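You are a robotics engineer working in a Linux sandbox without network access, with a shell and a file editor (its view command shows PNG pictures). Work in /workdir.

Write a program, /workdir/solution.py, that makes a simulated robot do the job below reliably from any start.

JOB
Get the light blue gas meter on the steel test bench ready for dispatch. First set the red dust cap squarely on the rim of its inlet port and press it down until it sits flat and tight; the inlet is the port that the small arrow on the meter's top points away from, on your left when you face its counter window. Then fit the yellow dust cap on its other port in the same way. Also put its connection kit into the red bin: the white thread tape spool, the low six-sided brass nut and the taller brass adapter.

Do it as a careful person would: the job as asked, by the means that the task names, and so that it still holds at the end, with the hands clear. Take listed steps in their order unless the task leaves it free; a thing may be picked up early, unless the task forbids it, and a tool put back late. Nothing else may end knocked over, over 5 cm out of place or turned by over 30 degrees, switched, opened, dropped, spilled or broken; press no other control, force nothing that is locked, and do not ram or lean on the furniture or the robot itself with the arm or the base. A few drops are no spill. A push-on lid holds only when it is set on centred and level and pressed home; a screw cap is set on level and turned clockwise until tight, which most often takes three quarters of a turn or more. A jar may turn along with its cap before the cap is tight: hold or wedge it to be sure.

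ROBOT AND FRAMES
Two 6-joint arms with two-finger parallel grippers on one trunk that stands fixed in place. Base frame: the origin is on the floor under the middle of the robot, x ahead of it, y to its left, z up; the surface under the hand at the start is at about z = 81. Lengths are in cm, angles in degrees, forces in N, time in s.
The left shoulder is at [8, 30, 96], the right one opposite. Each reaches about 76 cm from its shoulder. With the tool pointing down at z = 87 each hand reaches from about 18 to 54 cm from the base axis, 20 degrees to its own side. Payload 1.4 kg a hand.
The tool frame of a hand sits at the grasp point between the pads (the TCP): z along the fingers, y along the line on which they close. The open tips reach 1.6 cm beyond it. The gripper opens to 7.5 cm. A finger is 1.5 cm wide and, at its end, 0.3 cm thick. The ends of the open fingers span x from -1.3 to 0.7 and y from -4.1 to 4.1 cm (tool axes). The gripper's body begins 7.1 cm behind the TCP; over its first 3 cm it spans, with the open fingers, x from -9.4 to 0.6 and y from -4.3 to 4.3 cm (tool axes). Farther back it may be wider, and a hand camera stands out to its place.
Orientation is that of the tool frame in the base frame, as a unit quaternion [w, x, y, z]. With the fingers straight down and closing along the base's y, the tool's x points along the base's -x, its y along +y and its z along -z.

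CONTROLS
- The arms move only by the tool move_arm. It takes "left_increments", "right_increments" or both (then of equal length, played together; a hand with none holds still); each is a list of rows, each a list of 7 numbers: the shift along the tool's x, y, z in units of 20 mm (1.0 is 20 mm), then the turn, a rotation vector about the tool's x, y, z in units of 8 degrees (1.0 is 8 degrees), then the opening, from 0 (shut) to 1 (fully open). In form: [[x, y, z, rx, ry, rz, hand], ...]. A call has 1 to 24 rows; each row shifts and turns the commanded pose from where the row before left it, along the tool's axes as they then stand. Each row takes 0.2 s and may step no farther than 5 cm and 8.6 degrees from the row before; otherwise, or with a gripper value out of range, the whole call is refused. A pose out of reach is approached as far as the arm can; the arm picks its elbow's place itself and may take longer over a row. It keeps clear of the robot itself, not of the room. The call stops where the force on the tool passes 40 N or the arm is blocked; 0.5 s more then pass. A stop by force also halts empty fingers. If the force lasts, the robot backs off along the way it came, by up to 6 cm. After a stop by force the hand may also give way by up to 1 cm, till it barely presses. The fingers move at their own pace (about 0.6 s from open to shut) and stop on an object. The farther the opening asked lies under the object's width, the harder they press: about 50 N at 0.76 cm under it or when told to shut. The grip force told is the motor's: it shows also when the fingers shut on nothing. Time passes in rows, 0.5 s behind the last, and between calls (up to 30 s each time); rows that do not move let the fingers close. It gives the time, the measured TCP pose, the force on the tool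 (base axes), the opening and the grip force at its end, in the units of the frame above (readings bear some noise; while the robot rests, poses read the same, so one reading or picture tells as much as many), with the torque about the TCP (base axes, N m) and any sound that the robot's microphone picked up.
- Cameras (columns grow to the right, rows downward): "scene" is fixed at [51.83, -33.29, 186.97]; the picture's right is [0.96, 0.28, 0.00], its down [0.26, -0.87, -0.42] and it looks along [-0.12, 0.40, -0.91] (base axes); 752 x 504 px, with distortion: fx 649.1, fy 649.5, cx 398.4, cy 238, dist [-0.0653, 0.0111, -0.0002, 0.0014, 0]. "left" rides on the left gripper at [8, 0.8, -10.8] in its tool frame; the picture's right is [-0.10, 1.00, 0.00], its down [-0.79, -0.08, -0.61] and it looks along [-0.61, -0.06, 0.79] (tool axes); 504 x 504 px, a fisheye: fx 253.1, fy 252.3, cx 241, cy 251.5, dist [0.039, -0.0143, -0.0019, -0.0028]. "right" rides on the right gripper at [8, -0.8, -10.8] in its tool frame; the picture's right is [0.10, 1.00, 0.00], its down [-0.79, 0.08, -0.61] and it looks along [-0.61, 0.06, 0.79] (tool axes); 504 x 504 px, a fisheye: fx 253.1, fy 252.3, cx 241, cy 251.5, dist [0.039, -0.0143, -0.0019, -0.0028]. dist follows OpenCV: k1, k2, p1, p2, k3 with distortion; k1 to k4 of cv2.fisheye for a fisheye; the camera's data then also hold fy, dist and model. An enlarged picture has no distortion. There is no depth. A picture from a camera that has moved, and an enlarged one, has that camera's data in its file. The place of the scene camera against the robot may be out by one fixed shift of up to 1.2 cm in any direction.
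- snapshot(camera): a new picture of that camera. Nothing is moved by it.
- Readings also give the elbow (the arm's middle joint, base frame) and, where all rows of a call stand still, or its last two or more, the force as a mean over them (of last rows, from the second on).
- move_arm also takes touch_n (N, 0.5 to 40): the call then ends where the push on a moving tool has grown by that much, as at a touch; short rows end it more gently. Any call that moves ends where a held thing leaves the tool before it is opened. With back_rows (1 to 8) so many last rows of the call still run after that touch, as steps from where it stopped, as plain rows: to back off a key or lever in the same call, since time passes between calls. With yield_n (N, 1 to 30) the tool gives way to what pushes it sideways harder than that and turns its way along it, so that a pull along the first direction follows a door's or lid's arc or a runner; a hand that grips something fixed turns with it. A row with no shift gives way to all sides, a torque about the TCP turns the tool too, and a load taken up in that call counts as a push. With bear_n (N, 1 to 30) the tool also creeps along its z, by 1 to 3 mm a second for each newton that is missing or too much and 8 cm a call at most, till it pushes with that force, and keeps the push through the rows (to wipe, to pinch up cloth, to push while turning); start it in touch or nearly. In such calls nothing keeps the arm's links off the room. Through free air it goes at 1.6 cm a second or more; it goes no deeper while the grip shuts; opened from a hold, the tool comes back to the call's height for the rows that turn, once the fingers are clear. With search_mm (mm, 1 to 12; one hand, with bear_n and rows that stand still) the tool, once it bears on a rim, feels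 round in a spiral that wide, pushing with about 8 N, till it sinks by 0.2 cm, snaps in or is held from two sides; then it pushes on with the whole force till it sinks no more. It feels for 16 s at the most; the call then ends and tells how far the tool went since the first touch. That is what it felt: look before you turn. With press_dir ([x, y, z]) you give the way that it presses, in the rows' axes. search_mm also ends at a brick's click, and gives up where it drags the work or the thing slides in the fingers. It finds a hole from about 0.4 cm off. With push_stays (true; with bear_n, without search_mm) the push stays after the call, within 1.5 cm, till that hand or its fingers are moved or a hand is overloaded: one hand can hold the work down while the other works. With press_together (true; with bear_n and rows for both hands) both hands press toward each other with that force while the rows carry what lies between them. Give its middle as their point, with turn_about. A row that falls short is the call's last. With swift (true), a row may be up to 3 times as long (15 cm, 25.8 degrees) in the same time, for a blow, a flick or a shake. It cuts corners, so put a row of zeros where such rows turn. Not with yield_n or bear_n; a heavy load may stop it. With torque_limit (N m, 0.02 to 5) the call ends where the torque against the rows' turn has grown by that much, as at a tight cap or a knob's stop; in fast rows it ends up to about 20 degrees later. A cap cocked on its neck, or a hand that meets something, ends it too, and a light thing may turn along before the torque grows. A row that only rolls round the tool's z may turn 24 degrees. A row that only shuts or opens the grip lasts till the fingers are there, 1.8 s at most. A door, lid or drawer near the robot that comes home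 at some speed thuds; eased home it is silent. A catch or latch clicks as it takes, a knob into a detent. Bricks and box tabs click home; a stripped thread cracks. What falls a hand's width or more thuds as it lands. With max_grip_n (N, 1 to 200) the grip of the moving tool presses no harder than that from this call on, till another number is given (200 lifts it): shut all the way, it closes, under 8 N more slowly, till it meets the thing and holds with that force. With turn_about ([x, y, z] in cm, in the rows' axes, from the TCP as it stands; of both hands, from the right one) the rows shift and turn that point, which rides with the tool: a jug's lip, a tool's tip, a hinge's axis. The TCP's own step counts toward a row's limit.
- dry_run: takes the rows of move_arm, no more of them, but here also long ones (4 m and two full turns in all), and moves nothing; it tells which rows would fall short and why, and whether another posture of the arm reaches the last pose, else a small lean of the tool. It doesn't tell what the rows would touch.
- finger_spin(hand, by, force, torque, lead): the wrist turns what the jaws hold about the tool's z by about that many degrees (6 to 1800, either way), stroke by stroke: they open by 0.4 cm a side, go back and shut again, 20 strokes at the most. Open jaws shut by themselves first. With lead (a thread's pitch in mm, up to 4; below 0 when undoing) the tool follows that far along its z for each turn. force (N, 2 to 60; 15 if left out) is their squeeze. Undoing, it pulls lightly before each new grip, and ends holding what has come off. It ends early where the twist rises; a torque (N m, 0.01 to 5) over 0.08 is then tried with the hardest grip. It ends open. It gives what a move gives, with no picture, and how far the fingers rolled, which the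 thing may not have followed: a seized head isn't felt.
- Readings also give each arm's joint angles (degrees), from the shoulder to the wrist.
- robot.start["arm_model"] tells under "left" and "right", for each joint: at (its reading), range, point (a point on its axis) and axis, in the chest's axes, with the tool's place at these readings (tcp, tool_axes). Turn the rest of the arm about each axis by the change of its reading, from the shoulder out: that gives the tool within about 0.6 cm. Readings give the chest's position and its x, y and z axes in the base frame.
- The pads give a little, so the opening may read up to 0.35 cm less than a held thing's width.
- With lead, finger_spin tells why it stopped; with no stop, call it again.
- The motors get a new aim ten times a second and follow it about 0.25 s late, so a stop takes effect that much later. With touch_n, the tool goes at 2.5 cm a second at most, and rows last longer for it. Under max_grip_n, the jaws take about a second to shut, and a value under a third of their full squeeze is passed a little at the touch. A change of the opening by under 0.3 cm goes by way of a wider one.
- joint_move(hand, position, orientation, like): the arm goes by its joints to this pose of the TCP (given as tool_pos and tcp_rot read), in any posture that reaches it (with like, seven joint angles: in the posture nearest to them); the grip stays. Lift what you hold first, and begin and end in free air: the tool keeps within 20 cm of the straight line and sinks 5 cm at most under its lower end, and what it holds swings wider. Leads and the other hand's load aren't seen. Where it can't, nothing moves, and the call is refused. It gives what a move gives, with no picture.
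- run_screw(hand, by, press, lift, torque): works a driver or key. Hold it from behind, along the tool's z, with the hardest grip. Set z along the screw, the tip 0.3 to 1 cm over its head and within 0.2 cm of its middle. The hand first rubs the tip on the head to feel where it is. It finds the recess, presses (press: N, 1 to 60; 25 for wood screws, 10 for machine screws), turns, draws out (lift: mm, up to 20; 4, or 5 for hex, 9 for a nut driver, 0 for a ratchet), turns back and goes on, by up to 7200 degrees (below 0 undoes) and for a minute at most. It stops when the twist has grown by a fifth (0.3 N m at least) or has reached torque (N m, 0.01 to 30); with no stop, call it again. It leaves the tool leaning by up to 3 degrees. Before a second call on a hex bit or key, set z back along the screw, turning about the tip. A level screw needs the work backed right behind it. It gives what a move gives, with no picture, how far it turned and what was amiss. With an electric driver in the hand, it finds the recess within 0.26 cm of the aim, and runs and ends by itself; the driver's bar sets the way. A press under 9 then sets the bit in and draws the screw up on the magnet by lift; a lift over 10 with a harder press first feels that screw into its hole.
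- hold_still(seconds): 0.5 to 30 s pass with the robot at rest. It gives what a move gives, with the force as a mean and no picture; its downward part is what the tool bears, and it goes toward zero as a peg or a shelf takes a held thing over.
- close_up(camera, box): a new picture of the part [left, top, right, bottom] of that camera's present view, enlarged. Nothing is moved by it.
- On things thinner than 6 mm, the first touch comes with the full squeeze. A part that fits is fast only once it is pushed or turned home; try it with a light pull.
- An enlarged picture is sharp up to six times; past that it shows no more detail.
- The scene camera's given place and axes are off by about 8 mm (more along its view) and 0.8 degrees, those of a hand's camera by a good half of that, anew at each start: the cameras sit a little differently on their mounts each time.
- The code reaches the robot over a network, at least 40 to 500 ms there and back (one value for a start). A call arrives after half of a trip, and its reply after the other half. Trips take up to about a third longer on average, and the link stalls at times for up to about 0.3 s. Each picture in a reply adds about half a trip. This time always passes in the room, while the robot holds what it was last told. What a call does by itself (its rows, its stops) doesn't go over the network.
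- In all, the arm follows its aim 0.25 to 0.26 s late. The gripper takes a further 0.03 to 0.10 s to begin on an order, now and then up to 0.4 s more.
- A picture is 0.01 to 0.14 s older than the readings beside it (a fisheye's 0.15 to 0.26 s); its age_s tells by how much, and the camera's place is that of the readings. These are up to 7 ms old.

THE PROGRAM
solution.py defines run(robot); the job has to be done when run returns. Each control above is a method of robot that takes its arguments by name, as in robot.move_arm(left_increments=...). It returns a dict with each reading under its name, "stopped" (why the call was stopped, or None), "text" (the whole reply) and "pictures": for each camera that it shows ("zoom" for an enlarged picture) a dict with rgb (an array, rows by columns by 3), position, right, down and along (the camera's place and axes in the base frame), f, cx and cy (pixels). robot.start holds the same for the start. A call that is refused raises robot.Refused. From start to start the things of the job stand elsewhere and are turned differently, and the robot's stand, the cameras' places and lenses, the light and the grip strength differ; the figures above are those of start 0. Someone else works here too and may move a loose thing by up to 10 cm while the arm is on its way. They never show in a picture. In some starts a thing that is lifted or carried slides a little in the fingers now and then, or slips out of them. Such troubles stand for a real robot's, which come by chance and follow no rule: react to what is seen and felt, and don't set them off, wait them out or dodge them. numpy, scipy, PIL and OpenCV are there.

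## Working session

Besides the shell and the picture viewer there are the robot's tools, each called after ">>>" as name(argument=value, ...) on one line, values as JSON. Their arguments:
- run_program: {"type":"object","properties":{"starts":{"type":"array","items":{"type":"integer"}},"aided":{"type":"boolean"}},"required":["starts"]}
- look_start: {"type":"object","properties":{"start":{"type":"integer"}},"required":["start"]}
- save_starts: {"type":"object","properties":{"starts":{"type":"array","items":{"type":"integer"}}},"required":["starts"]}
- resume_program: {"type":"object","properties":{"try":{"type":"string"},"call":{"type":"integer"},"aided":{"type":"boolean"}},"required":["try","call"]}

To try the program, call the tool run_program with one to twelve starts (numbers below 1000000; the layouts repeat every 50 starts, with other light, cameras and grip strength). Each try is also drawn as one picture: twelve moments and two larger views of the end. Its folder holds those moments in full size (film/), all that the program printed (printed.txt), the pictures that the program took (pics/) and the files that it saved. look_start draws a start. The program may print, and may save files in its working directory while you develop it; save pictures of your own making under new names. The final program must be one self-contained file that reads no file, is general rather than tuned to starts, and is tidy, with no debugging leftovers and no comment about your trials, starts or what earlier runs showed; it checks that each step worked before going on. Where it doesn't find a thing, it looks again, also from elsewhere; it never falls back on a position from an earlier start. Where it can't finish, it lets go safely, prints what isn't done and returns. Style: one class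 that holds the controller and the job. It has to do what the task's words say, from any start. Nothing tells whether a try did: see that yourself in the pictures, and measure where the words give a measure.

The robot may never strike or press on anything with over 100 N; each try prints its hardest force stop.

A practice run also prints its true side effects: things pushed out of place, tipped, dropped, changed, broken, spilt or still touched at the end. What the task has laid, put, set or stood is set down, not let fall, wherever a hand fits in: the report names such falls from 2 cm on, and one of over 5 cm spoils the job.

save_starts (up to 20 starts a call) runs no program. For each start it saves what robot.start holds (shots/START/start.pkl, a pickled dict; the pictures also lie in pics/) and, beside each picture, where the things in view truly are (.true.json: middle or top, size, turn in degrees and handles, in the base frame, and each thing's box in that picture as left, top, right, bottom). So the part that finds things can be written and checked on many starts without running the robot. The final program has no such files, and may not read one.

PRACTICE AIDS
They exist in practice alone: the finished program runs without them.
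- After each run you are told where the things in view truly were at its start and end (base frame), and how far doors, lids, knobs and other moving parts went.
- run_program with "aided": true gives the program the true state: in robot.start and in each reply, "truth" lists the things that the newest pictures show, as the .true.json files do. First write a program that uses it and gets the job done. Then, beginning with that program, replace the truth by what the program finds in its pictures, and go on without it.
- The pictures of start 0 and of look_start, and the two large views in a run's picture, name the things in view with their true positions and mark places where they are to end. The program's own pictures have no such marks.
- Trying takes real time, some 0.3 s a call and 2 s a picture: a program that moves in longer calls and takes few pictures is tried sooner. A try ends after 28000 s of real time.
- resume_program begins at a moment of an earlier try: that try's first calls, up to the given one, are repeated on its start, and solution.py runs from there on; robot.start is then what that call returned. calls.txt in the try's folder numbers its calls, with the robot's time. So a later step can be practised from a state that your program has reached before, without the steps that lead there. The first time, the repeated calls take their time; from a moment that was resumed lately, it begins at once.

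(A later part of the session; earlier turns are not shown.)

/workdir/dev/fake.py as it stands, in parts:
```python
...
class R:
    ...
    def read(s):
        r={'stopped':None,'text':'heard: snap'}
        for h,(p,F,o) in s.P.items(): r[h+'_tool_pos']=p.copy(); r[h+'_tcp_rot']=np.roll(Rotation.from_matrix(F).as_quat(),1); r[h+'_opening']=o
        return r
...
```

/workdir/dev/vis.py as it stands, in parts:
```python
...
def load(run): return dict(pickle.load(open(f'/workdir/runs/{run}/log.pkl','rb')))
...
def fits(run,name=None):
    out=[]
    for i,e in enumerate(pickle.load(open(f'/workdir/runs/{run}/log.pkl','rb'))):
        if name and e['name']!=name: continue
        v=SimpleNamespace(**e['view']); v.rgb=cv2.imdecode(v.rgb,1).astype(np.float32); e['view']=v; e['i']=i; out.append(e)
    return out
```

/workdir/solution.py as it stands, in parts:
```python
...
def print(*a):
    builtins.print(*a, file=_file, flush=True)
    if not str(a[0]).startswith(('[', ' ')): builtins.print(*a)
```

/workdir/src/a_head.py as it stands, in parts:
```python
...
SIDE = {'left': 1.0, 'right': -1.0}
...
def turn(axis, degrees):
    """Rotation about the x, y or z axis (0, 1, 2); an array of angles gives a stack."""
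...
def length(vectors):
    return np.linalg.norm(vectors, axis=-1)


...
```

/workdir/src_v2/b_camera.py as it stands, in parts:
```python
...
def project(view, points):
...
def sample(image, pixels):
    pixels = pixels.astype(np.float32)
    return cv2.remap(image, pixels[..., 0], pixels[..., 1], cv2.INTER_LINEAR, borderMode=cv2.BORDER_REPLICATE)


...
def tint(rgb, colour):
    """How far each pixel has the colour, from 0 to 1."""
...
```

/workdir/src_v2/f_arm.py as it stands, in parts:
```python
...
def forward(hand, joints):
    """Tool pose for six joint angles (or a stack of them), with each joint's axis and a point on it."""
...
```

View /tmp/a.png

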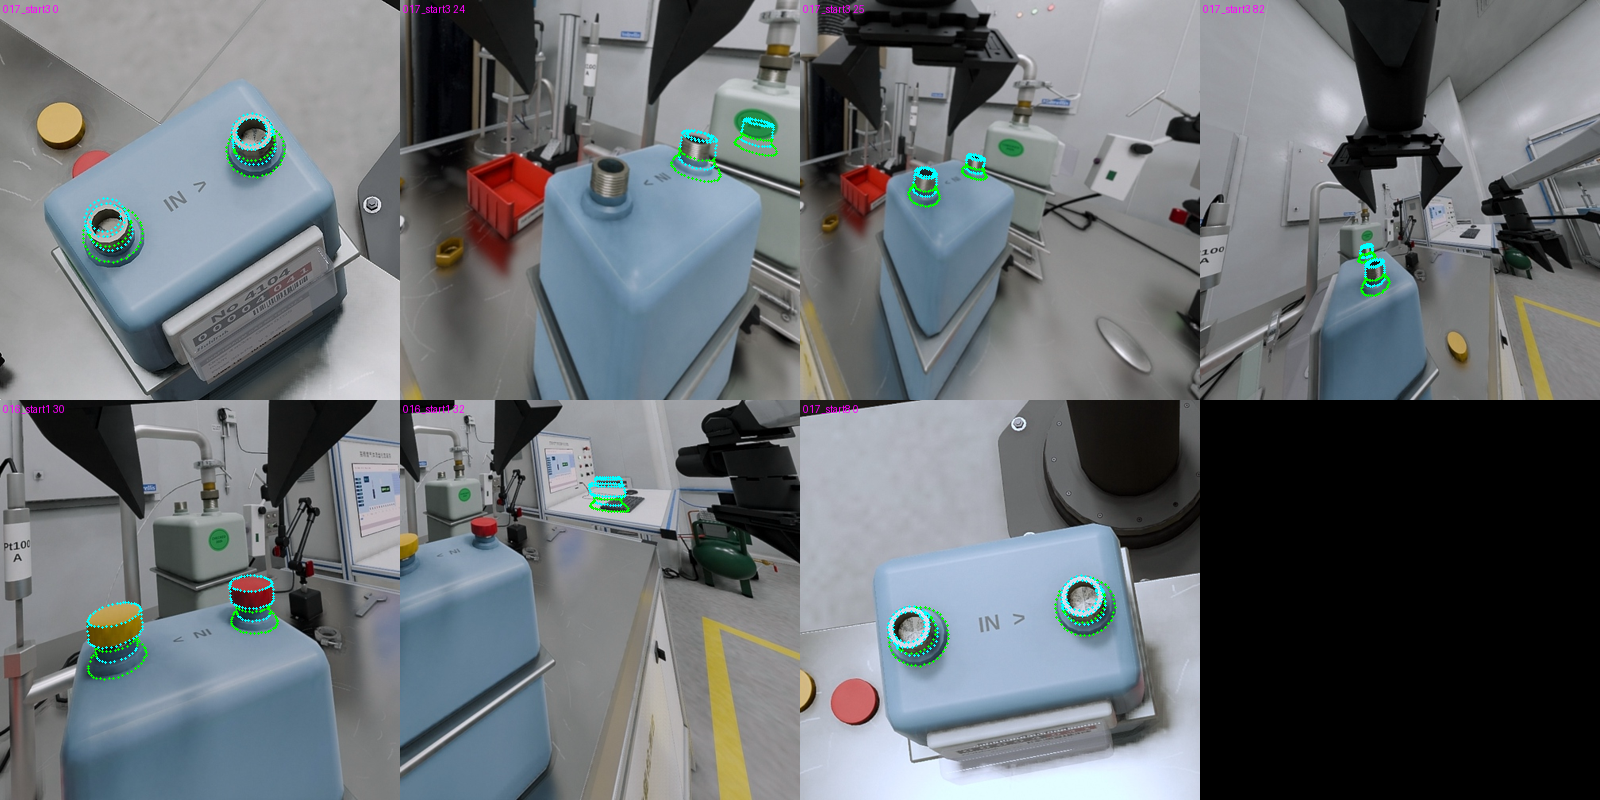

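```bash
cd /workdir; cat > /tmp/v.py <<'E'
exec(open('/workdir/dev/vis.py').read())
import os
good=[];bad=[]
for run in sorted(os.listdir('/workdir/runs')):
    if run[:3] not in ('016','017'): continue
    for e in fits(run,'meter'):
        v=e['view']
        t=[t for t in e['truth'] if t['name']=='gas meter' and t['centre'][0]<72]
        if not t: continue
        t=t[0]; o=np.array([*t['centre'][:2],81])+turn(2,t['yaw'])@[0,1.6,24.57]
        top=e['origin']+np.dstack([*np.meshgrid(np.linspace(-3,3,7),np.linspace(-3,3,7)),np.zeros((7,7))])@e['axes'].T
        b=tint(sample(v.rgb,project(v,top)),'blue').mean()
        (good if length((o-e['origin'])[:2])<2.5 else bad).append(b)
print(np.sort(good)); print(np.sort(bad))
for run in sorted(os.listdir('/workdir/runs')):
    if run[:3]!='017': continue
    S=pickle.load(open(f'/workdir/runs/{run}/servo.pkl','rb'))
    for hand in SIDE:
        R=[(p[-1]-j1, j1-j0, j1) for n,h,a0,j0,p,j1,f,o,held in S if h==hand]
        L,D,J=map(np.array,zip(*R)); out=''
        for k in range(6):
            up=L[D[:,k]>0.15,k]; dn=L[D[:,k]<-0.15,k]
            out+=' | %5.2f±%.2f %5.2f±%.2f'%(np.median(up),1.48*np.median(abs(up-np.median(up))),np.median(dn),1.48*np.median(abs(dn-np.median(dn))))
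        print(run[4:],hand[0],out)
E
python /tmp/v.py
```

```text
[0.35 0.43 0.47 0.6  0.65 0.69 0.74 0.79 0.79 0.81 0.82 0.82 0.84 0.85 0.94 0.94 0.97 0.97 0.97 0.98 0.98 0.98 0.98 0.98 0.99 0.99 0.99 0.99 1.   1.   1.   1.   1.   1.   1.   1.   1.   1.   1.
 1.   1.   1.   1.   1.   1.   1.   1.   1.   1.   1.   1.   1.  ]
[0.17 0.17 0.21 0.27 0.31 0.61 0.63 0.74 0.87 0.94 0.96 1.   1.   1.   1.   1.   1.   1.   1.   1.   1.   1.   1.   1.   1.   1.  ]
start3 l  |  0.14±0.15 -0.11±0.17 |  0.57±0.24 -0.68±0.28 |  0.12±0.41 -0.64±0.58 |  0.33±0.46 -0.37±0.39 |  0.30±0.14 -0.16±0.25 |  0.11±0.20 -0.20±0.26
start3 r  |  0.15±0.15 -0.04±0.15 |  0.13±0.41 -0.79±0.50 |  0.69±0.56  0.50±0.75 | -0.05±0.48 -0.38±0.50 |  0.08±0.28 -0.14±0.21 |  0.09±0.18 -0.23±0.15
start4 l  |  0.25±0.17 -0.18±0.10 |  0.66±0.48 -0.79±0.57 |  0.48±0.68 -0.21±0.76 | -0.19±0.67 -0.87±0.69 |  0.40±0.23 -0.08±0.23 |  0.31±0.22 -0.22±0.24
start4 r  |  0.01±0.06 -0.06±0.12 |  0.54±0.34 -0.40±0.39 |  0.07±0.54 -0.30±0.68 |  0.06±0.57 -0.03±0.91 |  0.10±0.20 -0.14±0.12 |  0.31±0.11 -0.09±0.11
start5 l  |  0.28±0.13 -0.02±0.09 |  0.74±0.49 -0.62±0.36 |  0.02±0.72 -0.77±0.74 |  0.19±0.57 -0.39±0.33 |  0.51±0.29  0.05±0.13 |  0.22±0.19 -0.26±0.15
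start5 r  |  0.15±0.15 -0.07±0.11 |  0.75±0.51 -0.19±0.32 |  0.18±0.48 -0.18±0.68 |  0.22±0.57  0.03±0.63 |  0.10±0.24 -0.20±0.29 |  0.09±0.15 -0.13±0.14
start6 l  |  0.07±0.11 -0.23±0.17 |  0.57±0.40 -0.74±0.36 |  0.28±0.48 -0.44±0.74 |  0.21±0.46 -0.40±0.52 |  0.01±0.11 -0.31±0.15 |  0.09±0.08 -0.14±0.16
start6 r  | -0.06±0.08 -0.26±0.13 |  0.71±0.30 -0.31±0.34 | -0.02±0.47 -0.65±0.37 |  0.42±0.57  0.16±0.66 | -0.12±0.46 -0.50±0.28 | -0.01±0.15 -0.26±0.16
start7 l  |  0.09±0.12 -0.21±0.19 |  0.55±0.43 -0.79±0.58 |  0.35±0.64  0.02±0.98 | -0.10±0.54 -0.49±0.65 |  0.23±0.25 -0.33±0.18 |  0.32±0.15 -0.14±0.15
start7 r  |  0.00±0.07 -0.13±0.18 |  0.17±0.58 -0.64±0.56 |  0.64±0.75  0.39±0.89 | -0.17±0.50 -0.18±0.87 |  0.04±0.24 -0.18±0.19 |  0.23±0.18 -0.18±0.25
start8 l  |  0.13±0.11 -0.32±0.13 |  0.77±0.39 -0.86±0.50 |  0.18±0.68 -0.75±0.82 |  0.21±0.42 -0.34±0.36 |  0.50±0.28  0.02±0.20 |  0.23±0.21 -0.22±0.30
start8 r  |  0.07±0.14 -0.18±0.17 |  0.56±0.41 -0.52±0.46 |  0.23±0.50 -0.17±1.04 |  0.11±0.56 -0.34±0.51 |  0.04±0.23 -0.31±0.21 |  0.21±0.14 -0.20±0.25
```

```bash
cd /workdir; cat > dev/servo.py <<'E'
exec(open('/workdir/dev/vis.py').read())
run,a,b=sys.argv[1],int(sys.argv[2]),int(sys.argv[3])
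S=pickle.load(open(f'/workdir/runs/{run}/servo.pkl','rb'))
for n,h,a0,j0,p,j1,f,o,held in S:
    if a<=n<=b: print(n,h[0],len(p),'dcmd',p[-1]-a0,'dq',j1-j0,'lead',p[-1]-j1,'el %.1f'%j1[2],'at',forward(h,j1)[0],'F',f.round(0))
E
python dev/servo.py 017_start3 98 130 | cut -c1-230
```

```text
100 r 1 dcmd [-0.   -0.48  1.33 -0.46 -0.63 -0.5 ] dq [ 0.1   0.1   0.33  0.11 -0.06 -0.19] lead [ 0.11 -0.94  1.63 -0.94 -0.44 -0.21] el 50.3 at [ 48.36  -6.35 112.43] F [5. 2. 5.]
101 r 1 dcmd [-0.02 -0.24  0.35  0.02  0.61 -0.  ] dq [-0.14  0.02  0.73 -0.11  0.01  0.03] lead [ 0.23 -1.21  1.24 -0.81  0.16 -0.25] el 51.0 at [ 48.37  -6.48 111.98] F [2. 1. 1.]
102 r 1 dcmd [ 0.09 -0.45 -0.02 -0.17 -0.01  0.  ] dq [ 0.12  0.01 -0.17  0.12  0.32 -0.01] lead [ 0.19 -1.67  1.39 -1.1  -0.16 -0.24] el 50.9 at [ 48.35  -6.48 112.05] F [4. 2. 2.]
103 r 1 dcmd [ 0.04 -0.39 -0.02 -0.16 -0.12  0.  ] dq [-0.1  -0.65  0.17 -0.4  -0.46 -0.12] lead [ 0.33 -1.4   1.21 -0.87  0.18 -0.12] el 51.0 at [ 48.27  -6.48 112.57] F [-3. -2. -4.]
104 r 1 dcmd [ 0.04  1.74  0.29 -0.2  -0.    0.  ] dq [ 0.15  0.25  0.39 -0.39  0.1  -0.01] lead [ 0.22  0.09  1.11 -0.68  0.07 -0.1 ] el 51.4 at [ 48.36  -6.32 112.22] F [2. 1. 3.]
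105 r 1 dcmd [-0.38 -0.51 -0.    0.92  0.01 -0.  ] dq [-0.19  0.22 -0.08  0.55 -0.01  0.02] lead [ 0.03 -0.65  1.19 -0.3   0.1  -0.12] el 51.4 at [ 48.33  -6.51 111.96] F [-3. -2. -2.]
106 r 1 dcmd [ 0.18 -0.3  -1.44 -0.28 -0.01  0.  ] dq [ 0.11 -0.29 -0.3  -0.34  0.01  0.15] lead [ 0.09 -0.66  0.05 -0.24  0.09 -0.27] el 51.0 at [ 48.35  -6.38 112.47] F [-7. -4. -8.]
107 r 1 dcmd [-0.01 -0.03  0.36  0.42 -0.   -0.03] dq [-0.13  0.   -0.1   0.13  0.01 -0.13] lead [ 0.21 -0.69  0.52  0.06  0.07 -0.16] el 50.9 at [ 48.38  -6.5  112.5 ] F [6. 3. 4.]
108 r 3 dcmd [ 0.07 -1.61  5.18 -3.69 -0.48  0.42] dq [ 0.17 -0.82  4.48 -2.35 -0.27  0.14] lead [ 0.11 -1.48  1.22 -1.28 -0.14  0.11] el 55.4 at [ 48.21  -6.33 110.91] F [6. 3. 5.]
109 r 1 dcmd [-0.33 -0.34 -1.48 -0.33  0.33 -0.01] dq [-0.27 -0.69 -1.23 -0.64  0.02 -0.01] lead [ 0.06 -1.13  0.98 -0.97  0.17  0.11] el 54.2 at [ 48.52  -6.43 112.41] F [7. 6. 7.]
110 r 1 dcmd [ 0.17  1.51  1.24  1.15 -0.   -0.  ] dq [-0.09  0.16  0.37  0.11 -0.14 -0.1 ] lead [0.32 0.23 1.84 0.08 0.31 0.2 ] el 54.6 at [ 48.5   -6.49 112.02] F [0. 0. 4.]
111 r 2 dcmd [ 0.29 -1.5   2.39 -1.07  0.24  0.03] dq [ 0.19 -1.17  2.08 -1.71  0.09  0.07] lead [ 0.41 -0.1   2.15  0.72  0.46  0.16] el 56.7 at [ 48.39  -6.39 112.06] F [4. 2. 7.]
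112 r 1 dcmd [ 0.04  0.42  0.69  0.45  0.03 -0.  ] dq [ 0.04 -0.83  1.57 -1.27  0.03 -0.03] lead [0.42 1.15 1.27 2.43 0.46 0.19] el 58.2 at [ 48.35  -6.39 112.03] F [4. 2. 8.]
113 r 1 dcmd [ 0.02  0.17  0.45  0.57  0.02 -0.  ] dq [ 0.14 -0.02  0.08  0.02  0.21  0.07] lead [0.31 1.34 1.63 2.99 0.27 0.11] el 58.3 at [ 48.3   -6.35 111.99] F [2. 0. 7.]
114 r 1 dcmd [-0.54  0.63 -2.55  1.49 -0.59 -0.38] dq [-0.21  1.25 -2.31  1.96 -0.13 -0.07] lead [-0.03  0.72  1.4   2.52 -0.18 -0.2 ] el 56.0 at [ 48.39  -6.46 111.98] F [-6. -3. -3.]
115 r 1 dcmd [ 0.19 -1.03  0.55  0.82 -0.16  0.01] dq [-0.06 -0.08  1.35  0.28 -0.39 -0.04] lead [ 0.22 -0.22  0.6   3.06  0.05 -0.15] el 57.3 at [ 48.07  -6.57 111.12] F [7. 4. 5.]
116 r 1 dcmd [ 0.08 -0.32 -0.   -0.47  0.18 -0.01] dq [ 0.18 -0.19  0.53 -0.4   0.22 -0.03] lead [ 0.12 -0.35  0.07  2.99  0.01 -0.14] el 57.9 at [ 48.03  -6.49 111.03] F [-1. -1. -4.]
117 r 1 dcmd [ 0.   -0.44  1.47 -4.06  0.    0.  ] dq [-0.11 -0.08  0.93 -1.12 -0.13 -0.08] lead [ 0.23 -0.71  0.61  0.05  0.13 -0.05] el 58.8 at [ 48.25  -6.44 110.77] F [-1. -0. -1.]
118 r 1 dcmd [ 0.06 -0.34  0.16  0.4   0.    0.  ] dq [ 0.03 -0.16  0.04  0.26  0.    0.06] lead [ 0.25 -0.89  0.73  0.19  0.13 -0.11] el 58.8 at [ 48.11  -6.48 110.81] F [6. 2. 5.]
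119 r 4 dcmd [0. 0. 0. 0. 0. 0.] dq [ 0.03  0.08 -0.12  0.55  0.11  0.01] lead [ 0.23 -0.97  0.85 -0.36  0.02 -0.12] el 58.7 at [ 47.98  -6.56 110.69] F [ 1. -0. -0.]
120 r 12 dcmd [  0.15   6.8  -22.75  16.75   0.32   0.42] dq [  0.11   5.95 -22.57  16.39   0.04   0.1 ] lead [ 0.26 -0.11  0.67  0.    0.3   0.21] el 36.2 at [ 46.78  -7.12 115.79] F [-7. -5. -8.]
121 r 4 dcmd [-1.03  1.63 -5.2   4.15 -2.61 -2.24] dq [-0.61  2.03 -6.13  4.8  -1.97 -1.8 ] lead [-0.16 -0.51  1.59 -0.65 -0.34 -0.23] el 30.0 at [ 46.23  -7.49 116.51] F [-5. -3. -5.]
123 r 8 dcmd [ -0.62  -2.09  14.43 -11.9   -0.65  -0.55] dq [ -0.63  -2.35  15.78 -12.55  -0.5   -0.36] lead [-0.15 -0.25  0.24 -0.01 -0.49 -0.42] el 45.8 at [ 48.51  -6.73 112.17] F [7. 4. 6.]
124 r 1 dcmd [ 0.02 -0.38 -0.5  -0.43 -0.1  -0.04] dq [-0.09  0.03 -1.62  0.5  -0.33 -0.16] lead [-0.04 -0.67  1.36 -0.94 -0.26 -0.29] el 44.2 at [ 48.53  -6.71 113.01] F [-9. -4. -9.]
125 r 1 dcmd [ 0.19  1.03  0.43 -0.02 -0.01  0.01] dq [-0.06  0.22  0.96 -0.63 -0.41  0.02] lead [ 0.21  0.14  0.83 -0.33  0.14 -0.31] el 45.2 at [ 48.65  -6.57 112.4 ] F [-0.  0.  0.]
126 r 1 dcmd [ 0.   -0.69  0.    0.67  0.08 -0.05] dq [ 0.01  0.3  -0.71  0.8  -0.01 -0.09] lead [ 0.2  -0.85  1.54 -0.45  0.23 -0.26] el 44.4 at [ 48.55  -6.62 112.4 ] F [ 1.  1. -0.]
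127 r 1 dcmd [ 0.01 -0.23 -0.01  0.    0.2  -0.01] dq [ 0.07 -0.22  0.36  0.25  0.47  0.06] lead [ 0.14 -0.86  1.17 -0.7  -0.04 -0.33] el 44.8 at [ 48.41  -6.77 112.3 ] F [-5. -2. -5.]
128 r 1 dcmd [ 0.04 -0.2  -1.43 -0.41  0.   -0.01] dq [ 0.09  0.11 -1.54 -0.14  0.03 -0.05] lead [ 0.09 -1.16  1.28 -0.97 -0.07 -0.29] el 43.3 at [ 48.61  -6.59 113.17] F [-5. -2. -5.]
129 r 3 dcmd [-0.   -1.63  5.29 -2.77  0.4   0.53] dq [-0.09 -2.14  5.89 -3.6   0.11  0.13] lead [ 0.17 -0.65  0.68 -0.15  0.23  0.1 ] el 49.2 at [ 48.59  -6.71 112.16] F [5. 3. 5.]
130 r 1 dcmd [ 0.07 -0.01  0.32  0.34 -0.   -0.  ] dq [-0.03 -0.29  0.6  -0.44 -0.09  0.01] lead [ 0.27 -0.37  0.4   0.62  0.32  0.09] el 49.8 at [ 48.58  -6.71 112.13] F [4. 2. 4.]
```

>>> run_program(starts=[3,9,10,11,12,13,14,15], aided=true)

```text
start 3: the program ran to its end; ended at 773 s after 392 calls; force stops 0; side effects: none; picture: runs/018_start3/film.png
truly, at the start (base frame, cm): gas meter middle [51.7, -2.4, 95.0], turned 160.0 degrees; thread tape middle [43.0, 35.6, 81.7], turned 131.0 degrees; flat-cell bin middle [61.9, 25.0, 85.0], turned 0.0 degrees; union nut middle [48.5, 22.3, 81.9], turned -84.0 degrees; brass adapter middle [47.2, 48.7, 83.0], turned -55.0 degrees; dust cap middle [46.0, -27.0, 81.8], turned -90.0 degrees; dust cap middle [48.0, -21.0, 81.8], turned -90.0 degrees; clamp button middle [39.6, 47.5, 76.7], slid to -0.0 (shut 0.0, open 0.4); blanking cap middle [70.0, -37.0, 81.3], turned -90.0 degrees; jack knob middle [69.5, -18.0, 85.2], turned to 1079.3 degrees (shut 0.0, open 1080.0); left flap latch middle [41.4, 41.8, 58.4], slid to 0.0 (shut 0.0, open 2.0); flow nozzle middle [71.9, 29.0, 83.1], turned -70.0 degrees; flow nozzle middle [72.4, 36.0,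 83.1], turned -90.0 degrees; pipe clamp middle [69.9, -46.2, 81.7], turned 110.0 degrees; worn gasket middle [71.4, 19.0, 81.1], turned -90.0 degrees; jack link middle [82.0, -24.6, 86.2], turned to -0.0 degrees (shut -10.0, open 1.0)
truly, at the end (base frame, cm): gas meter middle [53.4, -7.4, 95.0], turned 160.0 degrees; thread tape middle [63.5, 23.1, 82.1], turned 110.0 degrees; flat-cell bin middle [61.9, 24.8, 85.0], turned 0.0 degrees; union nut middle [63.3, 23.1, 83.8], turned -87.0 degrees; brass adapter middle [59.9, 28.0, 83.4], turned -74.0 degrees
truly, parts that move: clamp button slides from 0 (shut) to 4 (open) mm: -0 at the start, -0 to -0 on the way, -0 at the end; jack knob turns from 0 (shut) to 1080 (open) degrees: 1079.3 at the start, 1079.3 to 1079.3 on the way, 1079.3 at the end; left flap latch slides from 0 (shut) to 20 (open) mm: 0 at the start, 0 to 0 on the way, 0 at the end; jack link turns from -10 (shut) to 1 (open) degrees: -0 at the start, -0 to -0 on the way, -0 at the end; right flap latch slides from 0 (shut) to 20 (open) mm: 0 at the start, 0 to 0 on the way, 0 at the end; jack plate slides from 0 (shut) to 24 (open) mm: 24 at the start, 24 to 24 on the way, 24 at the end; pipe sealing head slides from 0 (shut) to 9 (open) mm: 3.3 at the start, 3.3 to 3.3 on the way, 3.3 at the end; pick-up head turns from 0 (shut) to 50 (open) degrees: 0 at the start, 0 to 0 on the way, 0 at the end
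adapter: the adapter is nowhere to be seen
adapter: the adapter is nowhere to be seen
adapter: the adapter is nowhere to be seen
adapter: the adapter is nowhere to be seen
adapter: the adapter is nowhere to be seen
Not done: the adapter is not in the bin

start 9: the program ran to its end; ended at 466 s after 288 calls; force stops 0; side effects: none; picture: runs/018_start9/film.png
truly, at the start (base frame, cm): gas meter middle [53.6, 2.7, 95.0], turned -106.0 degrees; thread tape middle [50.7, 20.2, 81.7], turned -171.0 degrees; flat-cell bin middle [63.1, 29.6, 85.0], turned 180.0 degrees; union nut middle [49.7, 32.6, 81.9], turned -63.0 degrees; brass adapter middle [57.0, 56.4, 83.0], turned -54.0 degrees; dust cap middle [51.0, -32.0, 81.8], turned -90.0 degrees; dust cap middle [53.0, -26.0, 81.8], turned -90.0 degrees; clamp button middle [44.6, 42.5, 76.7], slid to -0.0 (shut 0.0, open 0.4); left flap latch middle [46.4, 36.8, 58.4], slid to 0.0 (shut 0.0, open 2.0); flow nozzle middle [74.0, 28.9, 83.1], turned -70.0 degrees; flow nozzle middle [74.5, 35.9, 83.1], turned -90.0 degrees; jack knob middle [74.5, -23.0, 85.2], turned to 1079.3 degrees (shut 0.0, open 1080.0); worn gasket middle [73.5, 18.9, 81.1], turned -90.0 degrees; blanking cap middle [75.0, -42.0, 81.3], turned -90.0 degrees; pipe clamp middle [74.9, -51.2, 81.7], turned 110.0 degrees
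truly, at the end (base frame, cm): gas meter middle [53.6, 2.7, 95.0], turned -106.0 degrees; thread tape middle [64.3, 31.3, 82.1], turned -116.0 degrees; flat-cell bin middle [63.1, 29.6, 85.0], turned 180.0 degrees; union nut middle [64.0, 31.8, 83.8], turned -89.0 degrees; brass adapter middle [61.4, 26.1, 83.4], turned -71.0 degrees; clamp button middle [44.6, 42.5, 76.7], slid to -0.0 (shut 0.0, open 0.4)
truly, parts that move: clamp button slides from 0 (shut) to 4 (open) mm: -0 at the start, -0 to -0 on the way, -0 at the end; left flap latch slides from 0 (shut) to 20 (open) mm: 0 at the start, 0 to 0 on the way, 0 at the end; jack knob turns from 0 (shut) to 1080 (open) degrees: 1079.3 at the start, 1079.3 to 1079.3 on the way, 1079.3 at the end; pipe sealing head slides from 0 (shut) to 9 (open) mm: 3.3 at the start, 3.3 to 3.3 on the way, 3.3 at the end; pick-up head turns from 0 (shut) to 50 (open) degrees: 0 at the start, 0 to 0 on the way, 0 at the end; jack plate slides from 0 (shut) to 24 (open) mm: 24 at the start, 24 to 24 on the way, 24 at the end; jack link turns from -10 (shut) to 1 (open) degrees: -0 at the start, -0 to -0 on the way, -0 at the end; jack link turns from -10 (shut) to 1 (open) degrees: -0 at the start, -0 to -0 on the way, -0 at the end
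adapter: the fingers missed the adapter
The meter is capped and its kit is in the bin.

start 10: the program ran to its end; ended at 2130 s after 469 calls; force stops 0; side effects: none; picture: runs/018_start10/film.png
truly, at the start (base frame, cm): gas meter middle [63.7, -10.3, 95.0], turned -92.0 degrees; thread tape middle [51.7, 5.6, 81.7], turned 10.0 degrees; flat-cell bin middle [62.4, 18.6, 85.0], turned -179.0 degrees; union nut middle [52.9, 17.7, 81.9], turned -86.0 degrees; brass adapter middle [48.2, 31.0, 83.0], turned -125.0 degrees; dust cap middle [51.0, -32.0, 81.8], turned -90.0 degrees; dust cap middle [53.0, -26.0, 81.8], turned -90.0 degrees; clamp button middle [44.6, 42.5, 76.7], slid to -0.0 (shut 0.0, open 0.4); left flap latch middle [46.4, 36.8, 58.4], slid to 0.0 (shut 0.0, open 2.0); flow nozzle middle [74.5, 25.8, 83.1], turned -90.0 degrees; jack knob middle [74.5, -23.0, 85.2], turned to 1079.3 degrees (shut 0.0, open 1080.0); flow nozzle middle [74.0, 18.8, 83.1], turned -70.0 degrees; blanking cap middle [75.0, -42.0, 81.3], turned -90.0 degrees; worn gasket middle [73.5, 8.8, 81.1], turned -90.0 degrees; gasket middle [75.0, -11.2, 81.1], turned -90.0 degrees; pipe clamp middle [74.9, -51.2, 81.7], turned 110.0 degrees
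truly, at the end (base frame, cm): gas meter middle [63.7, -10.3, 95.0], turned -92.0 degrees; thread tape middle [63.2, 20.4, 82.1], turned 56.0 degrees; flat-cell bin middle [62.5, 18.3, 85.0], turned -179.0 degrees; union nut middle [62.1, 21.1, 83.8], turned -91.0 degrees; brass adapter middle [65.1, 15.4, 83.4], turned -139.0 degrees; clamp button middle [44.6, 42.5, 76.7], slid to -0.0 (shut 0.0, open 0.4)
truly, parts that move: clamp button slides from 0 (shut) to 4 (open) mm: -0 at the start, -0 to -0 on the way, -0 at the end; left flap latch slides from 0 (shut) to 20 (open) mm: 0 at the start, 0 to 0 on the way, 0 at the end; jack knob turns from 0 (shut) to 1080 (open) degrees: 1079.3 at the start, 1079.3 to 1079.3 on the way, 1079.3 at the end; pipe sealing head slides from 0 (shut) to 9 (open) mm: 3.3 at the start, 3.3 to 3.3 on the way, 3.3 at the end; jack plate slides from 0 (shut) to 24 (open) mm: 24 at the start, 24 to 24 on the way, 24 at the end; jack link turns from -10 (shut) to 1 (open) degrees: -0 at the start, -0 to -0 on the way, -0 at the end; jack link turns from -10 (shut) to 1 (open) degrees: -0 at the start, -0 to -0 on the way, -0 at the end; jack link turns from -10 (shut) to 1 (open) degrees: -0 at the start, -0 to -0 on the way, -0 at the end
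meter: the meter is nowhere to be seen
meter: the meter is nowhere to be seen
meter: the meter is nowhere to be seen
meter: the meter is nowhere to be seen
meter: the meter is nowhere to be seen
adapter: the fingers missed the adapter
The meter is capped and its kit is in the bin.

start 11: the program ran to its end; ended at 449 s after 231 calls; force stops 0; side effects: none; picture: runs/018_start11/film.png
truly, at the start (base frame, cm): gas meter middle [59.2, -12.5, 95.0], turned -71.0 degrees; thread tape middle [52.9, 15.3, 81.7], turned -59.0 degrees; flat-cell bin middle [64.0, 11.5, 85.0], turned 0.0 degrees; union nut middle [53.3, 27.6, 81.9], turned 83.0 degrees; brass adapter middle [51.4, 40.6, 83.0], turned -177.0 degrees; dust cap middle [53.0, -31.0, 81.8], turned -90.0 degrees; dust cap middle [51.0, -37.0, 81.8], turned -90.0 degrees; clamp button middle [44.6, 37.5, 76.7], slid to -0.0 (shut 0.0, open 0.4); left flap latch middle [46.4, 31.8, 58.4], slid to 0.0 (shut 0.0, open 2.0); jack knob middle [74.5, -28.0, 85.2], turned to 1079.3 degrees (shut 0.0, open 1080.0); flow nozzle middle [74.5, 22.5, 83.1], turned -90.0 degrees; flow nozzle middle [74.0, 15.5, 83.1], turned -70.0 degrees; gasket middle [75.0, -14.5, 81.1], turned -90.0 degrees; blanking cap middle [75.0, -47.0, 81.3], turned -90.0 degrees; worn gasket middle [73.5, 5.5, 81.1], turned -90.0 degrees; pipe clamp middle [74.9, -56.2, 81.7], turned 110.0 degrees
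truly, at the end (base frame, cm): gas meter middle [59.2, -12.5, 95.0], turned -71.0 degrees; thread tape middle [65.1, 10.0, 82.1], turned -68.0 degrees; flat-cell bin middle [64.0, 11.5, 85.0], turned 0.0 degrees; union nut middle [65.0, 10.1, 83.8], turned 77.0 degrees; brass adapter middle [63.8, 14.8, 83.4], turned 170.0 degrees; clamp button middle [44.6, 37.5, 76.7], slid to -0.0 (shut 0.0, open 0.4)
truly, parts that move: clamp button slides from 0 (shut) to 4 (open) mm: -0 at the start, -0 to -0 on the way, -0 at the end; left flap latch slides from 0 (shut) to 20 (open) mm: 0 at the start, 0 to 0 on the way, 0 at the end; jack knob turns from 0 (shut) to 1080 (open) degrees: 1079.3 at the start, 1079.3 to 1079.3 on the way, 1079.3 at the end; pipe sealing head slides from 0 (shut) to 9 (open) mm: 3.3 at the start, 3.3 to 3.3 on the way, 3.3 at the end; pick-up head turns from 0 (shut) to 50 (open) degrees: 0 at the start, 0 to 0 on the way, 0 at the end; jack plate slides from 0 (shut) to 24 (open) mm: 24 at the start, 24 to 24 on the way, 24 at the end; jack link turns from -10 (shut) to 1 (open) degrees: -0 at the start, -0 to -0 on the way, -0 at the end; jack link turns from -10 (shut) to 1 (open) degrees: -0 at the start, -0 to -0 on the way, -0 at the end
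The meter is capped and its kit is in the bin.

start 12: the program ran to its end; ended at 563 s after 260 calls; force stops 0; side effects: none; picture: runs/018_start12/film.png
truly, at the start (base frame, cm): gas meter middle [51.7, -6.9, 95.0], turned -136.0 degrees; thread tape middle [48.5, 24.4, 81.7], turned 66.0 degrees; flat-cell bin middle [61.9, 20.0, 85.0], turned 0.0 degrees; union nut middle [46.2, 35.4, 81.9], turned -9.0 degrees; brass adapter middle [52.7, 41.1, 83.0], turned -83.0 degrees; dust cap middle [46.0, -32.0, 81.8], turned -90.0 degrees; dust cap middle [48.0, -26.0, 81.8], turned -90.0 degrees; clamp button middle [39.6, 42.5, 76.7], slid to -0.0 (shut 0.0, open 0.4); jack knob middle [69.5, -23.0, 85.2], turned to 1079.3 degrees (shut 0.0, open 1080.0); left flap latch middle [41.4, 36.8, 58.4], slid to 0.0 (shut 0.0, open 2.0); flow nozzle middle [72.4, 31.0, 83.1], turned -90.0 degrees; flow nozzle middle [71.9, 24.0, 83.1], turned -70.0 degrees; blanking cap middle [70.0, -42.0, 81.3], turned -90.0 degrees; worn gasket middle [71.4, 14.0, 81.1], turned -90.0 degrees; pipe clamp middle [69.9, -51.2, 81.7], turned 110.0 degrees; gasket middle [72.9, -6.0, 81.1], turned -90.0 degrees
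truly, at the end (base frame, cm): gas meter middle [51.7, -6.9, 95.0], turned -136.0 degrees; thread tape middle [63.8, 18.3, 82.1], turned 71.0 degrees; flat-cell bin middle [61.9, 20.0, 85.0], turned 0.0 degrees; union nut middle [64.0, 17.8, 83.8], turned -38.0 degrees; brass adapter middle [61.0, 22.6, 83.4], turned -82.0 degrees; clamp button middle [39.6, 42.5, 76.7], slid to -0.0 (shut 0.0, open 0.4); dust cap middle [48.0, -12.5, 108.5], turned -64.0 degrees
truly, parts that move: clamp button slides from 0 (shut) to 4 (open) mm: -0 at the start, -0 to -0 on the way, -0 at the end; jack knob turns from 0 (shut) to 1080 (open) degrees: 1079.3 at the start, 1079.3 to 1079.3 on the way, 1079.3 at the end; left flap latch slides from 0 (shut) to 20 (open) mm: 0 at the start, 0 to 0 on the way, 0 at the end; jack link turns from -10 (shut) to 1 (open) degrees: -0 at the start, -0 to -0 on the way, -0 at the end; jack link turns from -10 (shut) to 1 (open) degrees: -0 at the start, -0 to -0 on the way, -0 at the end; jack plate slides from 0 (shut) to 24 (open) mm: 24 at the start, 24 to 24 on the way, 24 at the end; jack link turns from -10 (shut) to 1 (open) degrees: -0 at the start, -0 to -0 on the way, -0 at the end; jack link turns from -10 (shut) to 1 (open) degrees: -0 at the start, -0 to -0 on the way, -0 at the end
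The meter is capped and its kit is in the bin.

start 13: the program ran to its end; ended at 562 s after 314 calls; force stops 0; side effects: none; picture: runs/018_start13/film.png
truly, at the start (base frame, cm): gas meter middle [56.4, 1.6, 95.0], turned 167.0 degrees; thread tape middle [48.7, 22.8, 81.7], turned -178.0 degrees; flat-cell bin middle [61.2, 25.0, 85.0], turned 0.0 degrees; union nut middle [47.3, 30.1, 81.9], turned -94.0 degrees; brass adapter middle [52.1, 51.8, 83.0], turned -126.0 degrees; dust cap middle [51.0, -27.0, 81.8], turned -90.0 degrees; dust cap middle [53.0, -21.0, 81.8], turned -90.0 degrees; clamp button middle [44.6, 47.5, 76.7], slid to -0.0 (shut 0.0, open 0.4); flow nozzle middle [71.2, 29.0, 83.1], turned -70.0 degrees; flow nozzle middle [71.7, 36.0, 83.1], turned -90.0 degrees; left flap latch middle [46.4, 41.8, 58.4], slid to 0.0 (shut 0.0, open 2.0); worn gasket middle [70.7, 19.0, 81.1], turned -90.0 degrees; jack knob middle [74.5, -18.0, 85.2], turned to 1079.3 degrees (shut 0.0, open 1080.0); right flap latch middle [46.4, -61.8, 58.4], slid to 0.0 (shut 0.0, open 2.0); gasket middle [72.2, -1.0, 81.1], turned -90.0 degrees
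truly, at the end (base frame, cm): gas meter middle [56.4, 1.6, 95.0], turned 167.0 degrees; thread tape middle [63.2, 23.9, 82.1], turned -163.0 degrees; flat-cell bin middle [61.2, 25.0, 85.0], turned 0.0 degrees; union nut middle [63.2, 24.0, 83.8], turned -89.0 degrees; brass adapter middle [58.4, 28.7, 83.4], turned -156.0 degrees; clamp button middle [44.6, 47.5, 76.7], slid to -0.0 (shut 0.0, open 0.4)
truly, parts that move: clamp button slides from 0 (shut) to 4 (open) mm: -0 at the start, -0 to -0 on the way, -0 at the end; left flap latch slides from 0 (shut) to 20 (open) mm: 0 at the start, 0 to 0 on the way, 0 at the end; jack knob turns from 0 (shut) to 1080 (open) degrees: 1079.3 at the start, 1079.3 to 1079.3 on the way, 1079.3 at the end; right flap latch slides from 0 (shut) to 20 (open) mm: 0 at the start, 0 to 0 on the way, 0 at the end; pipe sealing head slides from 0 (shut) to 9 (open) mm: 3.3 at the start, 3.3 to 3.3 on the way, 3.3 at the end; pick-up head turns from 0 (shut) to 50 (open) degrees: 0 at the start, 0 to 0 on the way, 0 at the end; jack plate slides from 0 (shut) to 24 (open) mm: 24 at the start, 24 to 24 on the way, 24 at the end; jack link turns from -10 (shut) to 1 (open) degrees: -0 at the start, -0 to -0 on the way, -0 at the end
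adapter: the adapter is nowhere to be seen
The meter is capped and its kit is in the bin.

start 14: the program ran to its end; ended at 455 s after 241 calls; force stops 0; side effects: none; picture: runs/018_start14/film.png
truly, at the start (base frame, cm): gas meter middle [52.3, -8.0, 95.0], turned 47.0 degrees; thread tape middle [44.9, 16.7, 81.7], turned -126.0 degrees; flat-cell bin middle [57.4, 16.5, 85.0], turned -170.0 degrees; union nut middle [57.4, 32.6, 81.9], turned 0.0 degrees; brass adapter middle [46.6, 43.9, 83.0], turned -25.0 degrees; dust cap middle [46.0, -32.0, 81.8], turned -90.0 degrees; dust cap middle [48.0, -26.0, 81.8], turned -90.0 degrees; clamp button middle [39.6, 42.5, 76.7], slid to -0.0 (shut 0.0, open 0.4); flow nozzle middle [69.5, 26.1, 83.1], turned -90.0 degrees; jack knob middle [69.5, -23.0, 85.2], turned to 1079.3 degrees (shut 0.0, open 1080.0); left flap latch middle [41.4, 36.8, 58.4], slid to 0.0 (shut 0.0, open 2.0); flow nozzle middle [69.0, 19.1, 83.1], turned -70.0 degrees; blanking cap middle [70.0, -42.0, 81.3], turned -90.0 degrees; worn gasket middle [68.5, 9.1, 81.1], turned -90.0 degrees; gasket middle [70.0, -10.9, 81.1], turned -90.0 degrees; pipe clamp middle [69.9, -51.2, 81.7], turned 110.0 degrees
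truly, at the end (base frame, cm): gas meter middle [52.3, -8.0, 95.0], turned 47.0 degrees; thread tape middle [58.9, 18.3, 82.1], turned -95.0 degrees; flat-cell bin middle [57.4, 16.5, 85.0], turned -170.0 degrees; union nut middle [59.1, 18.0, 83.8], turned 39.0 degrees; brass adapter middle [56.8, 13.2, 83.4], turned -50.0 degrees; clamp button middle [39.6, 42.5, 76.7], slid to -0.0 (shut 0.0, open 0.4); dust cap middle [46.7, -11.8, 108.6], turned -85.0 degrees
truly, parts that move: clamp button slides from 0 (shut) to 4 (open) mm: -0 at the start, -0 to -0 on the way, -0 at the end; jack knob turns from 0 (shut) to 1080 (open) degrees: 1079.3 at the start, 1079.3 to 1079.3 on the way, 1079.3 at the end; left flap latch slides from 0 (shut) to 20 (open) mm: 0 at the start, 0 to 0 on the way, 0 at the end; jack link turns from -10 (shut) to 1 (open) degrees: -0 at the start, -0 to -0 on the way, -0 at the end; jack link turns from -10 (shut) to 1 (open) degrees: -0 at the start, -0 to -0 on the way, -0 at the end; jack plate slides from 0 (shut) to 24 (open) mm: 24 at the start, 24 to 24 on the way, 24 at the end; jack link turns from -10 (shut) to 1 (open) degrees: -0 at the start, -0 to -0 on the way, -0 at the end; jack link turns from -10 (shut) to 1 (open) degrees: -0 at the start, -0 to -0 on the way, -0 at the end
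red cap: there is no room for the hand at the inlet
The meter is capped and its kit is in the bin.

start 15: the program ran to its end; ended at 771 s after 439 calls; force stops 0; side effects: none; picture: runs/018_start15/film.png
truly, at the start (base frame, cm): gas meter middle [51.8, 0.8, 95.0], turned -158.0 degrees; thread tape middle [46.4, 22.0, 81.7], turned 93.0 degrees; flat-cell bin middle [59.0, 23.5, 85.0], turned 0.0 degrees; union nut middle [49.2, 32.9, 81.9], turned 15.0 degrees; brass adapter middle [53.6, 50.4, 83.0], turned -122.0 degrees; dust cap middle [46.0, -32.0, 81.8], turned -90.0 degrees; dust cap middle [48.0, -26.0, 81.8], turned -90.0 degrees; clamp button middle [39.6, 42.5, 76.7], slid to -0.0 (shut 0.0, open 0.4); flow nozzle middle [69.0, 27.5, 83.1], turned -70.0 degrees; jack knob middle [69.5, -23.0, 85.2], turned to 1079.3 degrees (shut 0.0, open 1080.0); flow nozzle middle [69.5, 34.5, 83.1], turned -90.0 degrees; left flap latch middle [41.4, 36.8, 58.4], slid to 0.0 (shut 0.0, open 2.0); worn gasket middle [68.5, 17.5, 81.1], turned -90.0 degrees; blanking cap middle [70.0, -42.0, 81.3], turned -90.0 degrees; jack plate middle [82.0, -23.0, 89.7], slid to 2.4 (shut 0.0, open 2.4); clamp ram middle [79.0, 46.5, 94.5], slid to 0.0 (shut -0.1, open 3.4)
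truly, at the end (base frame, cm): gas meter middle [51.8, 1.3, 95.0], turned -160.0 degrees; thread tape middle [60.4, 22.0, 82.1], turned 97.0 degrees; flat-cell bin middle [59.0, 23.5, 85.0], turned 0.0 degrees; union nut middle [60.2, 22.1, 83.8], turned 29.0 degrees; brass adapter middle [55.9, 26.8, 83.4], turned -148.0 degrees
truly, parts that move: clamp button slides from 0 (shut) to 4 (open) mm: -0 at the start, -0 to -0 on the way, -0 at the end; jack knob turns from 0 (shut) to 1080 (open) degrees: 1079.3 at the start, 1079.3 to 1079.3 on the way, 1079.3 at the end; left flap latch slides from 0 (shut) to 20 (open) mm: 0 at the start, 0 to 0 on the way, 0 at the end; jack plate slides from 0 (shut) to 24 (open) mm: 24 at the start, 24 to 24 on the way, 24 at the end; clamp ram slides from -1 (shut) to 34 (open) mm: 0 at the start, 0 to 0 on the way, 0 at the end; jack link turns from -10 (shut) to 1 (open) degrees: -0 at the start, -0 to -0 on the way, -0 at the end; jack link turns from -10 (shut) to 1 (open) degrees: -0 at the start, -0 to -0 on the way, -0 at the end; jack link turns from -10 (shut) to 1 (open) degrees: -0 at the start, -0 to -0 on the way, -0 at the end
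adapter: the adapter is nowhere to be seen
adapter: the adapter is nowhere to be seen
adapter: the adapter is nowhere to be seen
adapter: the adapter is nowhere to be seen
adapter: the adapter is nowhere to be seen
Not done: the adapter is not in the bin
```

```bash
cd /workdir; for r in 9 10; do cut -c1-175 runs/018_start$r/log.txt | grep -B12 -A0 'missed' | grep -v skew; echo; done; cut -c1-175 runs/018_start12/log.txt | grep -B22 -A22 'no room' | grep -v skew; echo;  cut -c1-175 runs/018_start10/log.txt | grep -A16 'locate meter left' | grep -v skew | head -30
```

```text
[244 382] travel l at [50.3 51.1 95.2] tilt 25 hd 26 op 5.2
[245 382]   fit#54 adapter hand [56.6 56.7 81.8] y34 ln [-0. -1.] sup 0.75 err [-0.4  0.3  0.8] ty-54 tt0
[245 382] == pick left adapter
[245 382]   best adapter score 2.00 [56.27 56.41 86.2 ] [-0.27 -0.13  1.  ]
[246 388] travel l at [54.5 55.4 92.6] tilt 30 hd 26 op 4.78
[247 388]   fit#55 adapter hand [56.7 56.8 81.6] y34 ln [-1.  0.] sup 0.78 err [-0.3  0.4  0.6] ty-54 tt0
[247 388]   best adapter score 2.00 [56.27 56.54 86.04] [-0.27 -0.13  1.  ]
[251 393]   creep 4 l at [55.5 56.2 89.2] tilt 30 hd 24 op 4.78 miss [ 0.06 -0.01  0.18] lead [-0.2 -0.4 -1.2  0.6 -0.  -0.3]
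[257 399]   creep 6 l at [55.7 56.3 85.2] tilt 29 hd 25 op 4.78 miss [-0.58 -0.26 -0.79] lead [ 0.1  0.3 -1.3  1.1 -0.2 -0.2]
[258 401] fingers l at [55.7 56.2 85.2] tilt 29 hd 25 op 0.0
adapter: the fingers missed the adapter

[414 2011] travel l at [45.2 30.2 95.9] tilt 25 hd 1 op 5.14
[415 2011]   fit#256 adapter hand [48.2 31.3 82. ] y25 ln [-1. -1.] sup 0.81 err [-0.   0.3  1. ] ty-125 tt0
[415 2011] == pick left adapter
[415 2011]   best adapter score 1.99 [47.68 31.17 86.38] [0. 0. 1.]
[416 2018] travel l at [47.  31.3 91.5] tilt 39 hd 5 op 4.75
[417 2018]   fit#257 adapter hand [48.1 31.3 82.3] y25 ln [-0. -1.] sup 0.75 err [-0.1  0.3  1.3] ty-125 tt0
[417 2018]   best adapter score 1.99 [47.54 31.21 86.7 ] [0. 0. 1.]
[423 2027]   creep 6 l at [47.8 31.2 89.9] tilt 43 hd 5 op 4.75 miss [0.28 0.02 0.24] lead [ 0.7  0.4 -2.2  1.6  0.5  0.6]
[429 2034]   creep 6 l at [46.6 31.2 85.8] tilt 40 hd 5 op 4.75 miss [-0.89 -0.05 -0.95] lead [ 0.5  0.3 -1.7  2.1  0.4  0.3]
[430 2036] fingers l at [46.6 31.2 85.7] tilt 40 hd 5 op 0.0
adapter: the fingers missed the adapter


[134 254] == locate meter left
[136 262] travel r at [ 23.3 -47.3  99. ] tilt 2 hd -46 op 0.77
[138 273] travel l at [ 53.6  -2.9 121.3] tilt 71 hd -34 op 7.48
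[139 273]   fit#36 meter hand [ 66.1 -12.  107.9] y-95 ln [-1.  2.] sup 0.36 err [ 0.9 -1.6  2.3] ty-92 tt0
[139 273]   fit#37 meter hand [ 66.4 -12.  107.7] y83 ln [1. 2.] sup 0.44 err [ 1.1 -1.7  2.2] ty-92 tt0
[141 273]   fit#38 meter hand [ 65.9 -11.8 107.9] y85 ln [-0.  1.] sup 0.53 err [ 0.6 -1.5  2.3] ty-92 tt0
[141 273]   fit#39 meter hand [ 72.1  -8.6 108.2] y151 ln [2. 2.] sup 0.52 err [6.8 1.8 2.7] ty-92 tt0
[142 273]   fit#40 meter hand [ 74.  -26.1 108.3] y143 ln [-3.  2.] sup 0.25 err [-13.   -3.2  -6.2] ty0 tt0
[142 273]   fit#41 meter hand [ 66.5 -28.1 107.9] y74 ln [-0. -0.] sup 0.33 err [-20.5  -5.2  -6.7] ty0 tt0
[143 273]   fit#42 meter hand [ 57.2 -34.1 105.8] y24 ln [ 0. -0.] sup 0.35 err [ -8.1 -23.7   0.2] ty-92 tt0
[143 273]   fit#43 meter hand [ 56.9 -34.5 105.7] y27 ln [1. 1.] sup 0.37 err [ -8.4 -24.1   0.1] ty-92 tt0
[144 273]   fit#44 meter hand [ 72.3 -36.  105.6] y52 ln [2. 1.] sup 0.31 err [-14.7 -13.1  -8.9] ty0 tt0
[144 273]   fit#45 meter hand [ 71.9 -35.6 105.7] y54 ln [1. 1.] sup 0.33 err [-15.1 -12.7  -8.9] ty0 tt0
[145 273]   fit#46 meter hand [ 51.9 -53.7 108.1] y97 ln [ 1. -2.] sup 0.37 err [-35.1 -30.8  -6.4] ty0 tt0
[145 273]   fit#47 meter hand [ 53.4 -64.6 108.8] y97 ln [0. 3.] sup 0.52 err [-33.6 -41.7  -5.8] ty0 tt0
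[145 273] == survey meter
[147 362] travel l at [23.3 47.2 99. ] tilt 0 hd 45 op 7.48
--
[175 576] == locate meter left
[177 590] travel l at [ 52.7  -3.5 120.7] tilt 70 hd -35 op 7.48
[178 590]   fit#75 meter hand [ 66.  -11.9 107.9] y-95 ln [-1.  2.] sup 0.38 err [ 0.7 -1.5  2.3] ty-92 tt0
[178 590]   fit#76 meter hand [ 72.   -7.2 108.1] y161 ln [ 1. -0.] sup 0.47 err [6.7 3.1 2.6] ty-92 tt0
[180 590]   fit#77 meter hand [ 65.8 -11.8 107.9] y84 ln [0. 1.] sup 0.51 err [ 0.5 -1.4  2.3] ty-92 tt0
[180 590]   fit#78 meter hand [ 72.3  -7.4 108. ] y161 ln [ 2. -0.] sup 0.52 err [7.  3.  2.4] ty-92 tt0
[181 590]   fit#79 meter hand [ 63.4  -3.8 106.1] y158 ln [-2.  0.] sup 0.23 err [-1.9  6.5  0.5] ty-92 tt0
[181 590]   fit#80 meter hand [ 62.8  -3.5 107.1] y156 ln [-0.  0.] sup 0.41 err [-2.5  6.8  1.5] ty-92 tt0
[182 590]   fit#81 meter hand [ 55.2 -31.9 106.6] y7 ln [ 0. -0.] sup 0.36 err [-10.1 -21.6   1. ] ty-92 tt0
[182 590]   fit#82 meter hand [ 50.  -38.7 106.7] y103 ln [ 0. -1.] sup 0.37 err [-15.3 -28.3   1.1] ty-92 tt0
[183 590]   fit#83 meter hand [ 67.6 -40.8 103.8] y127 ln [-2.  1.] sup 0.27 err [-19.4 -17.9 -10.8] ty0 tt0
[183 590]   fit#84 meter hand [ 65.6 -42.5 103.2] y146 ln [-1. -1.] sup 0.39 err [-21.4 -19.6 -11.3] ty0 tt0
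```

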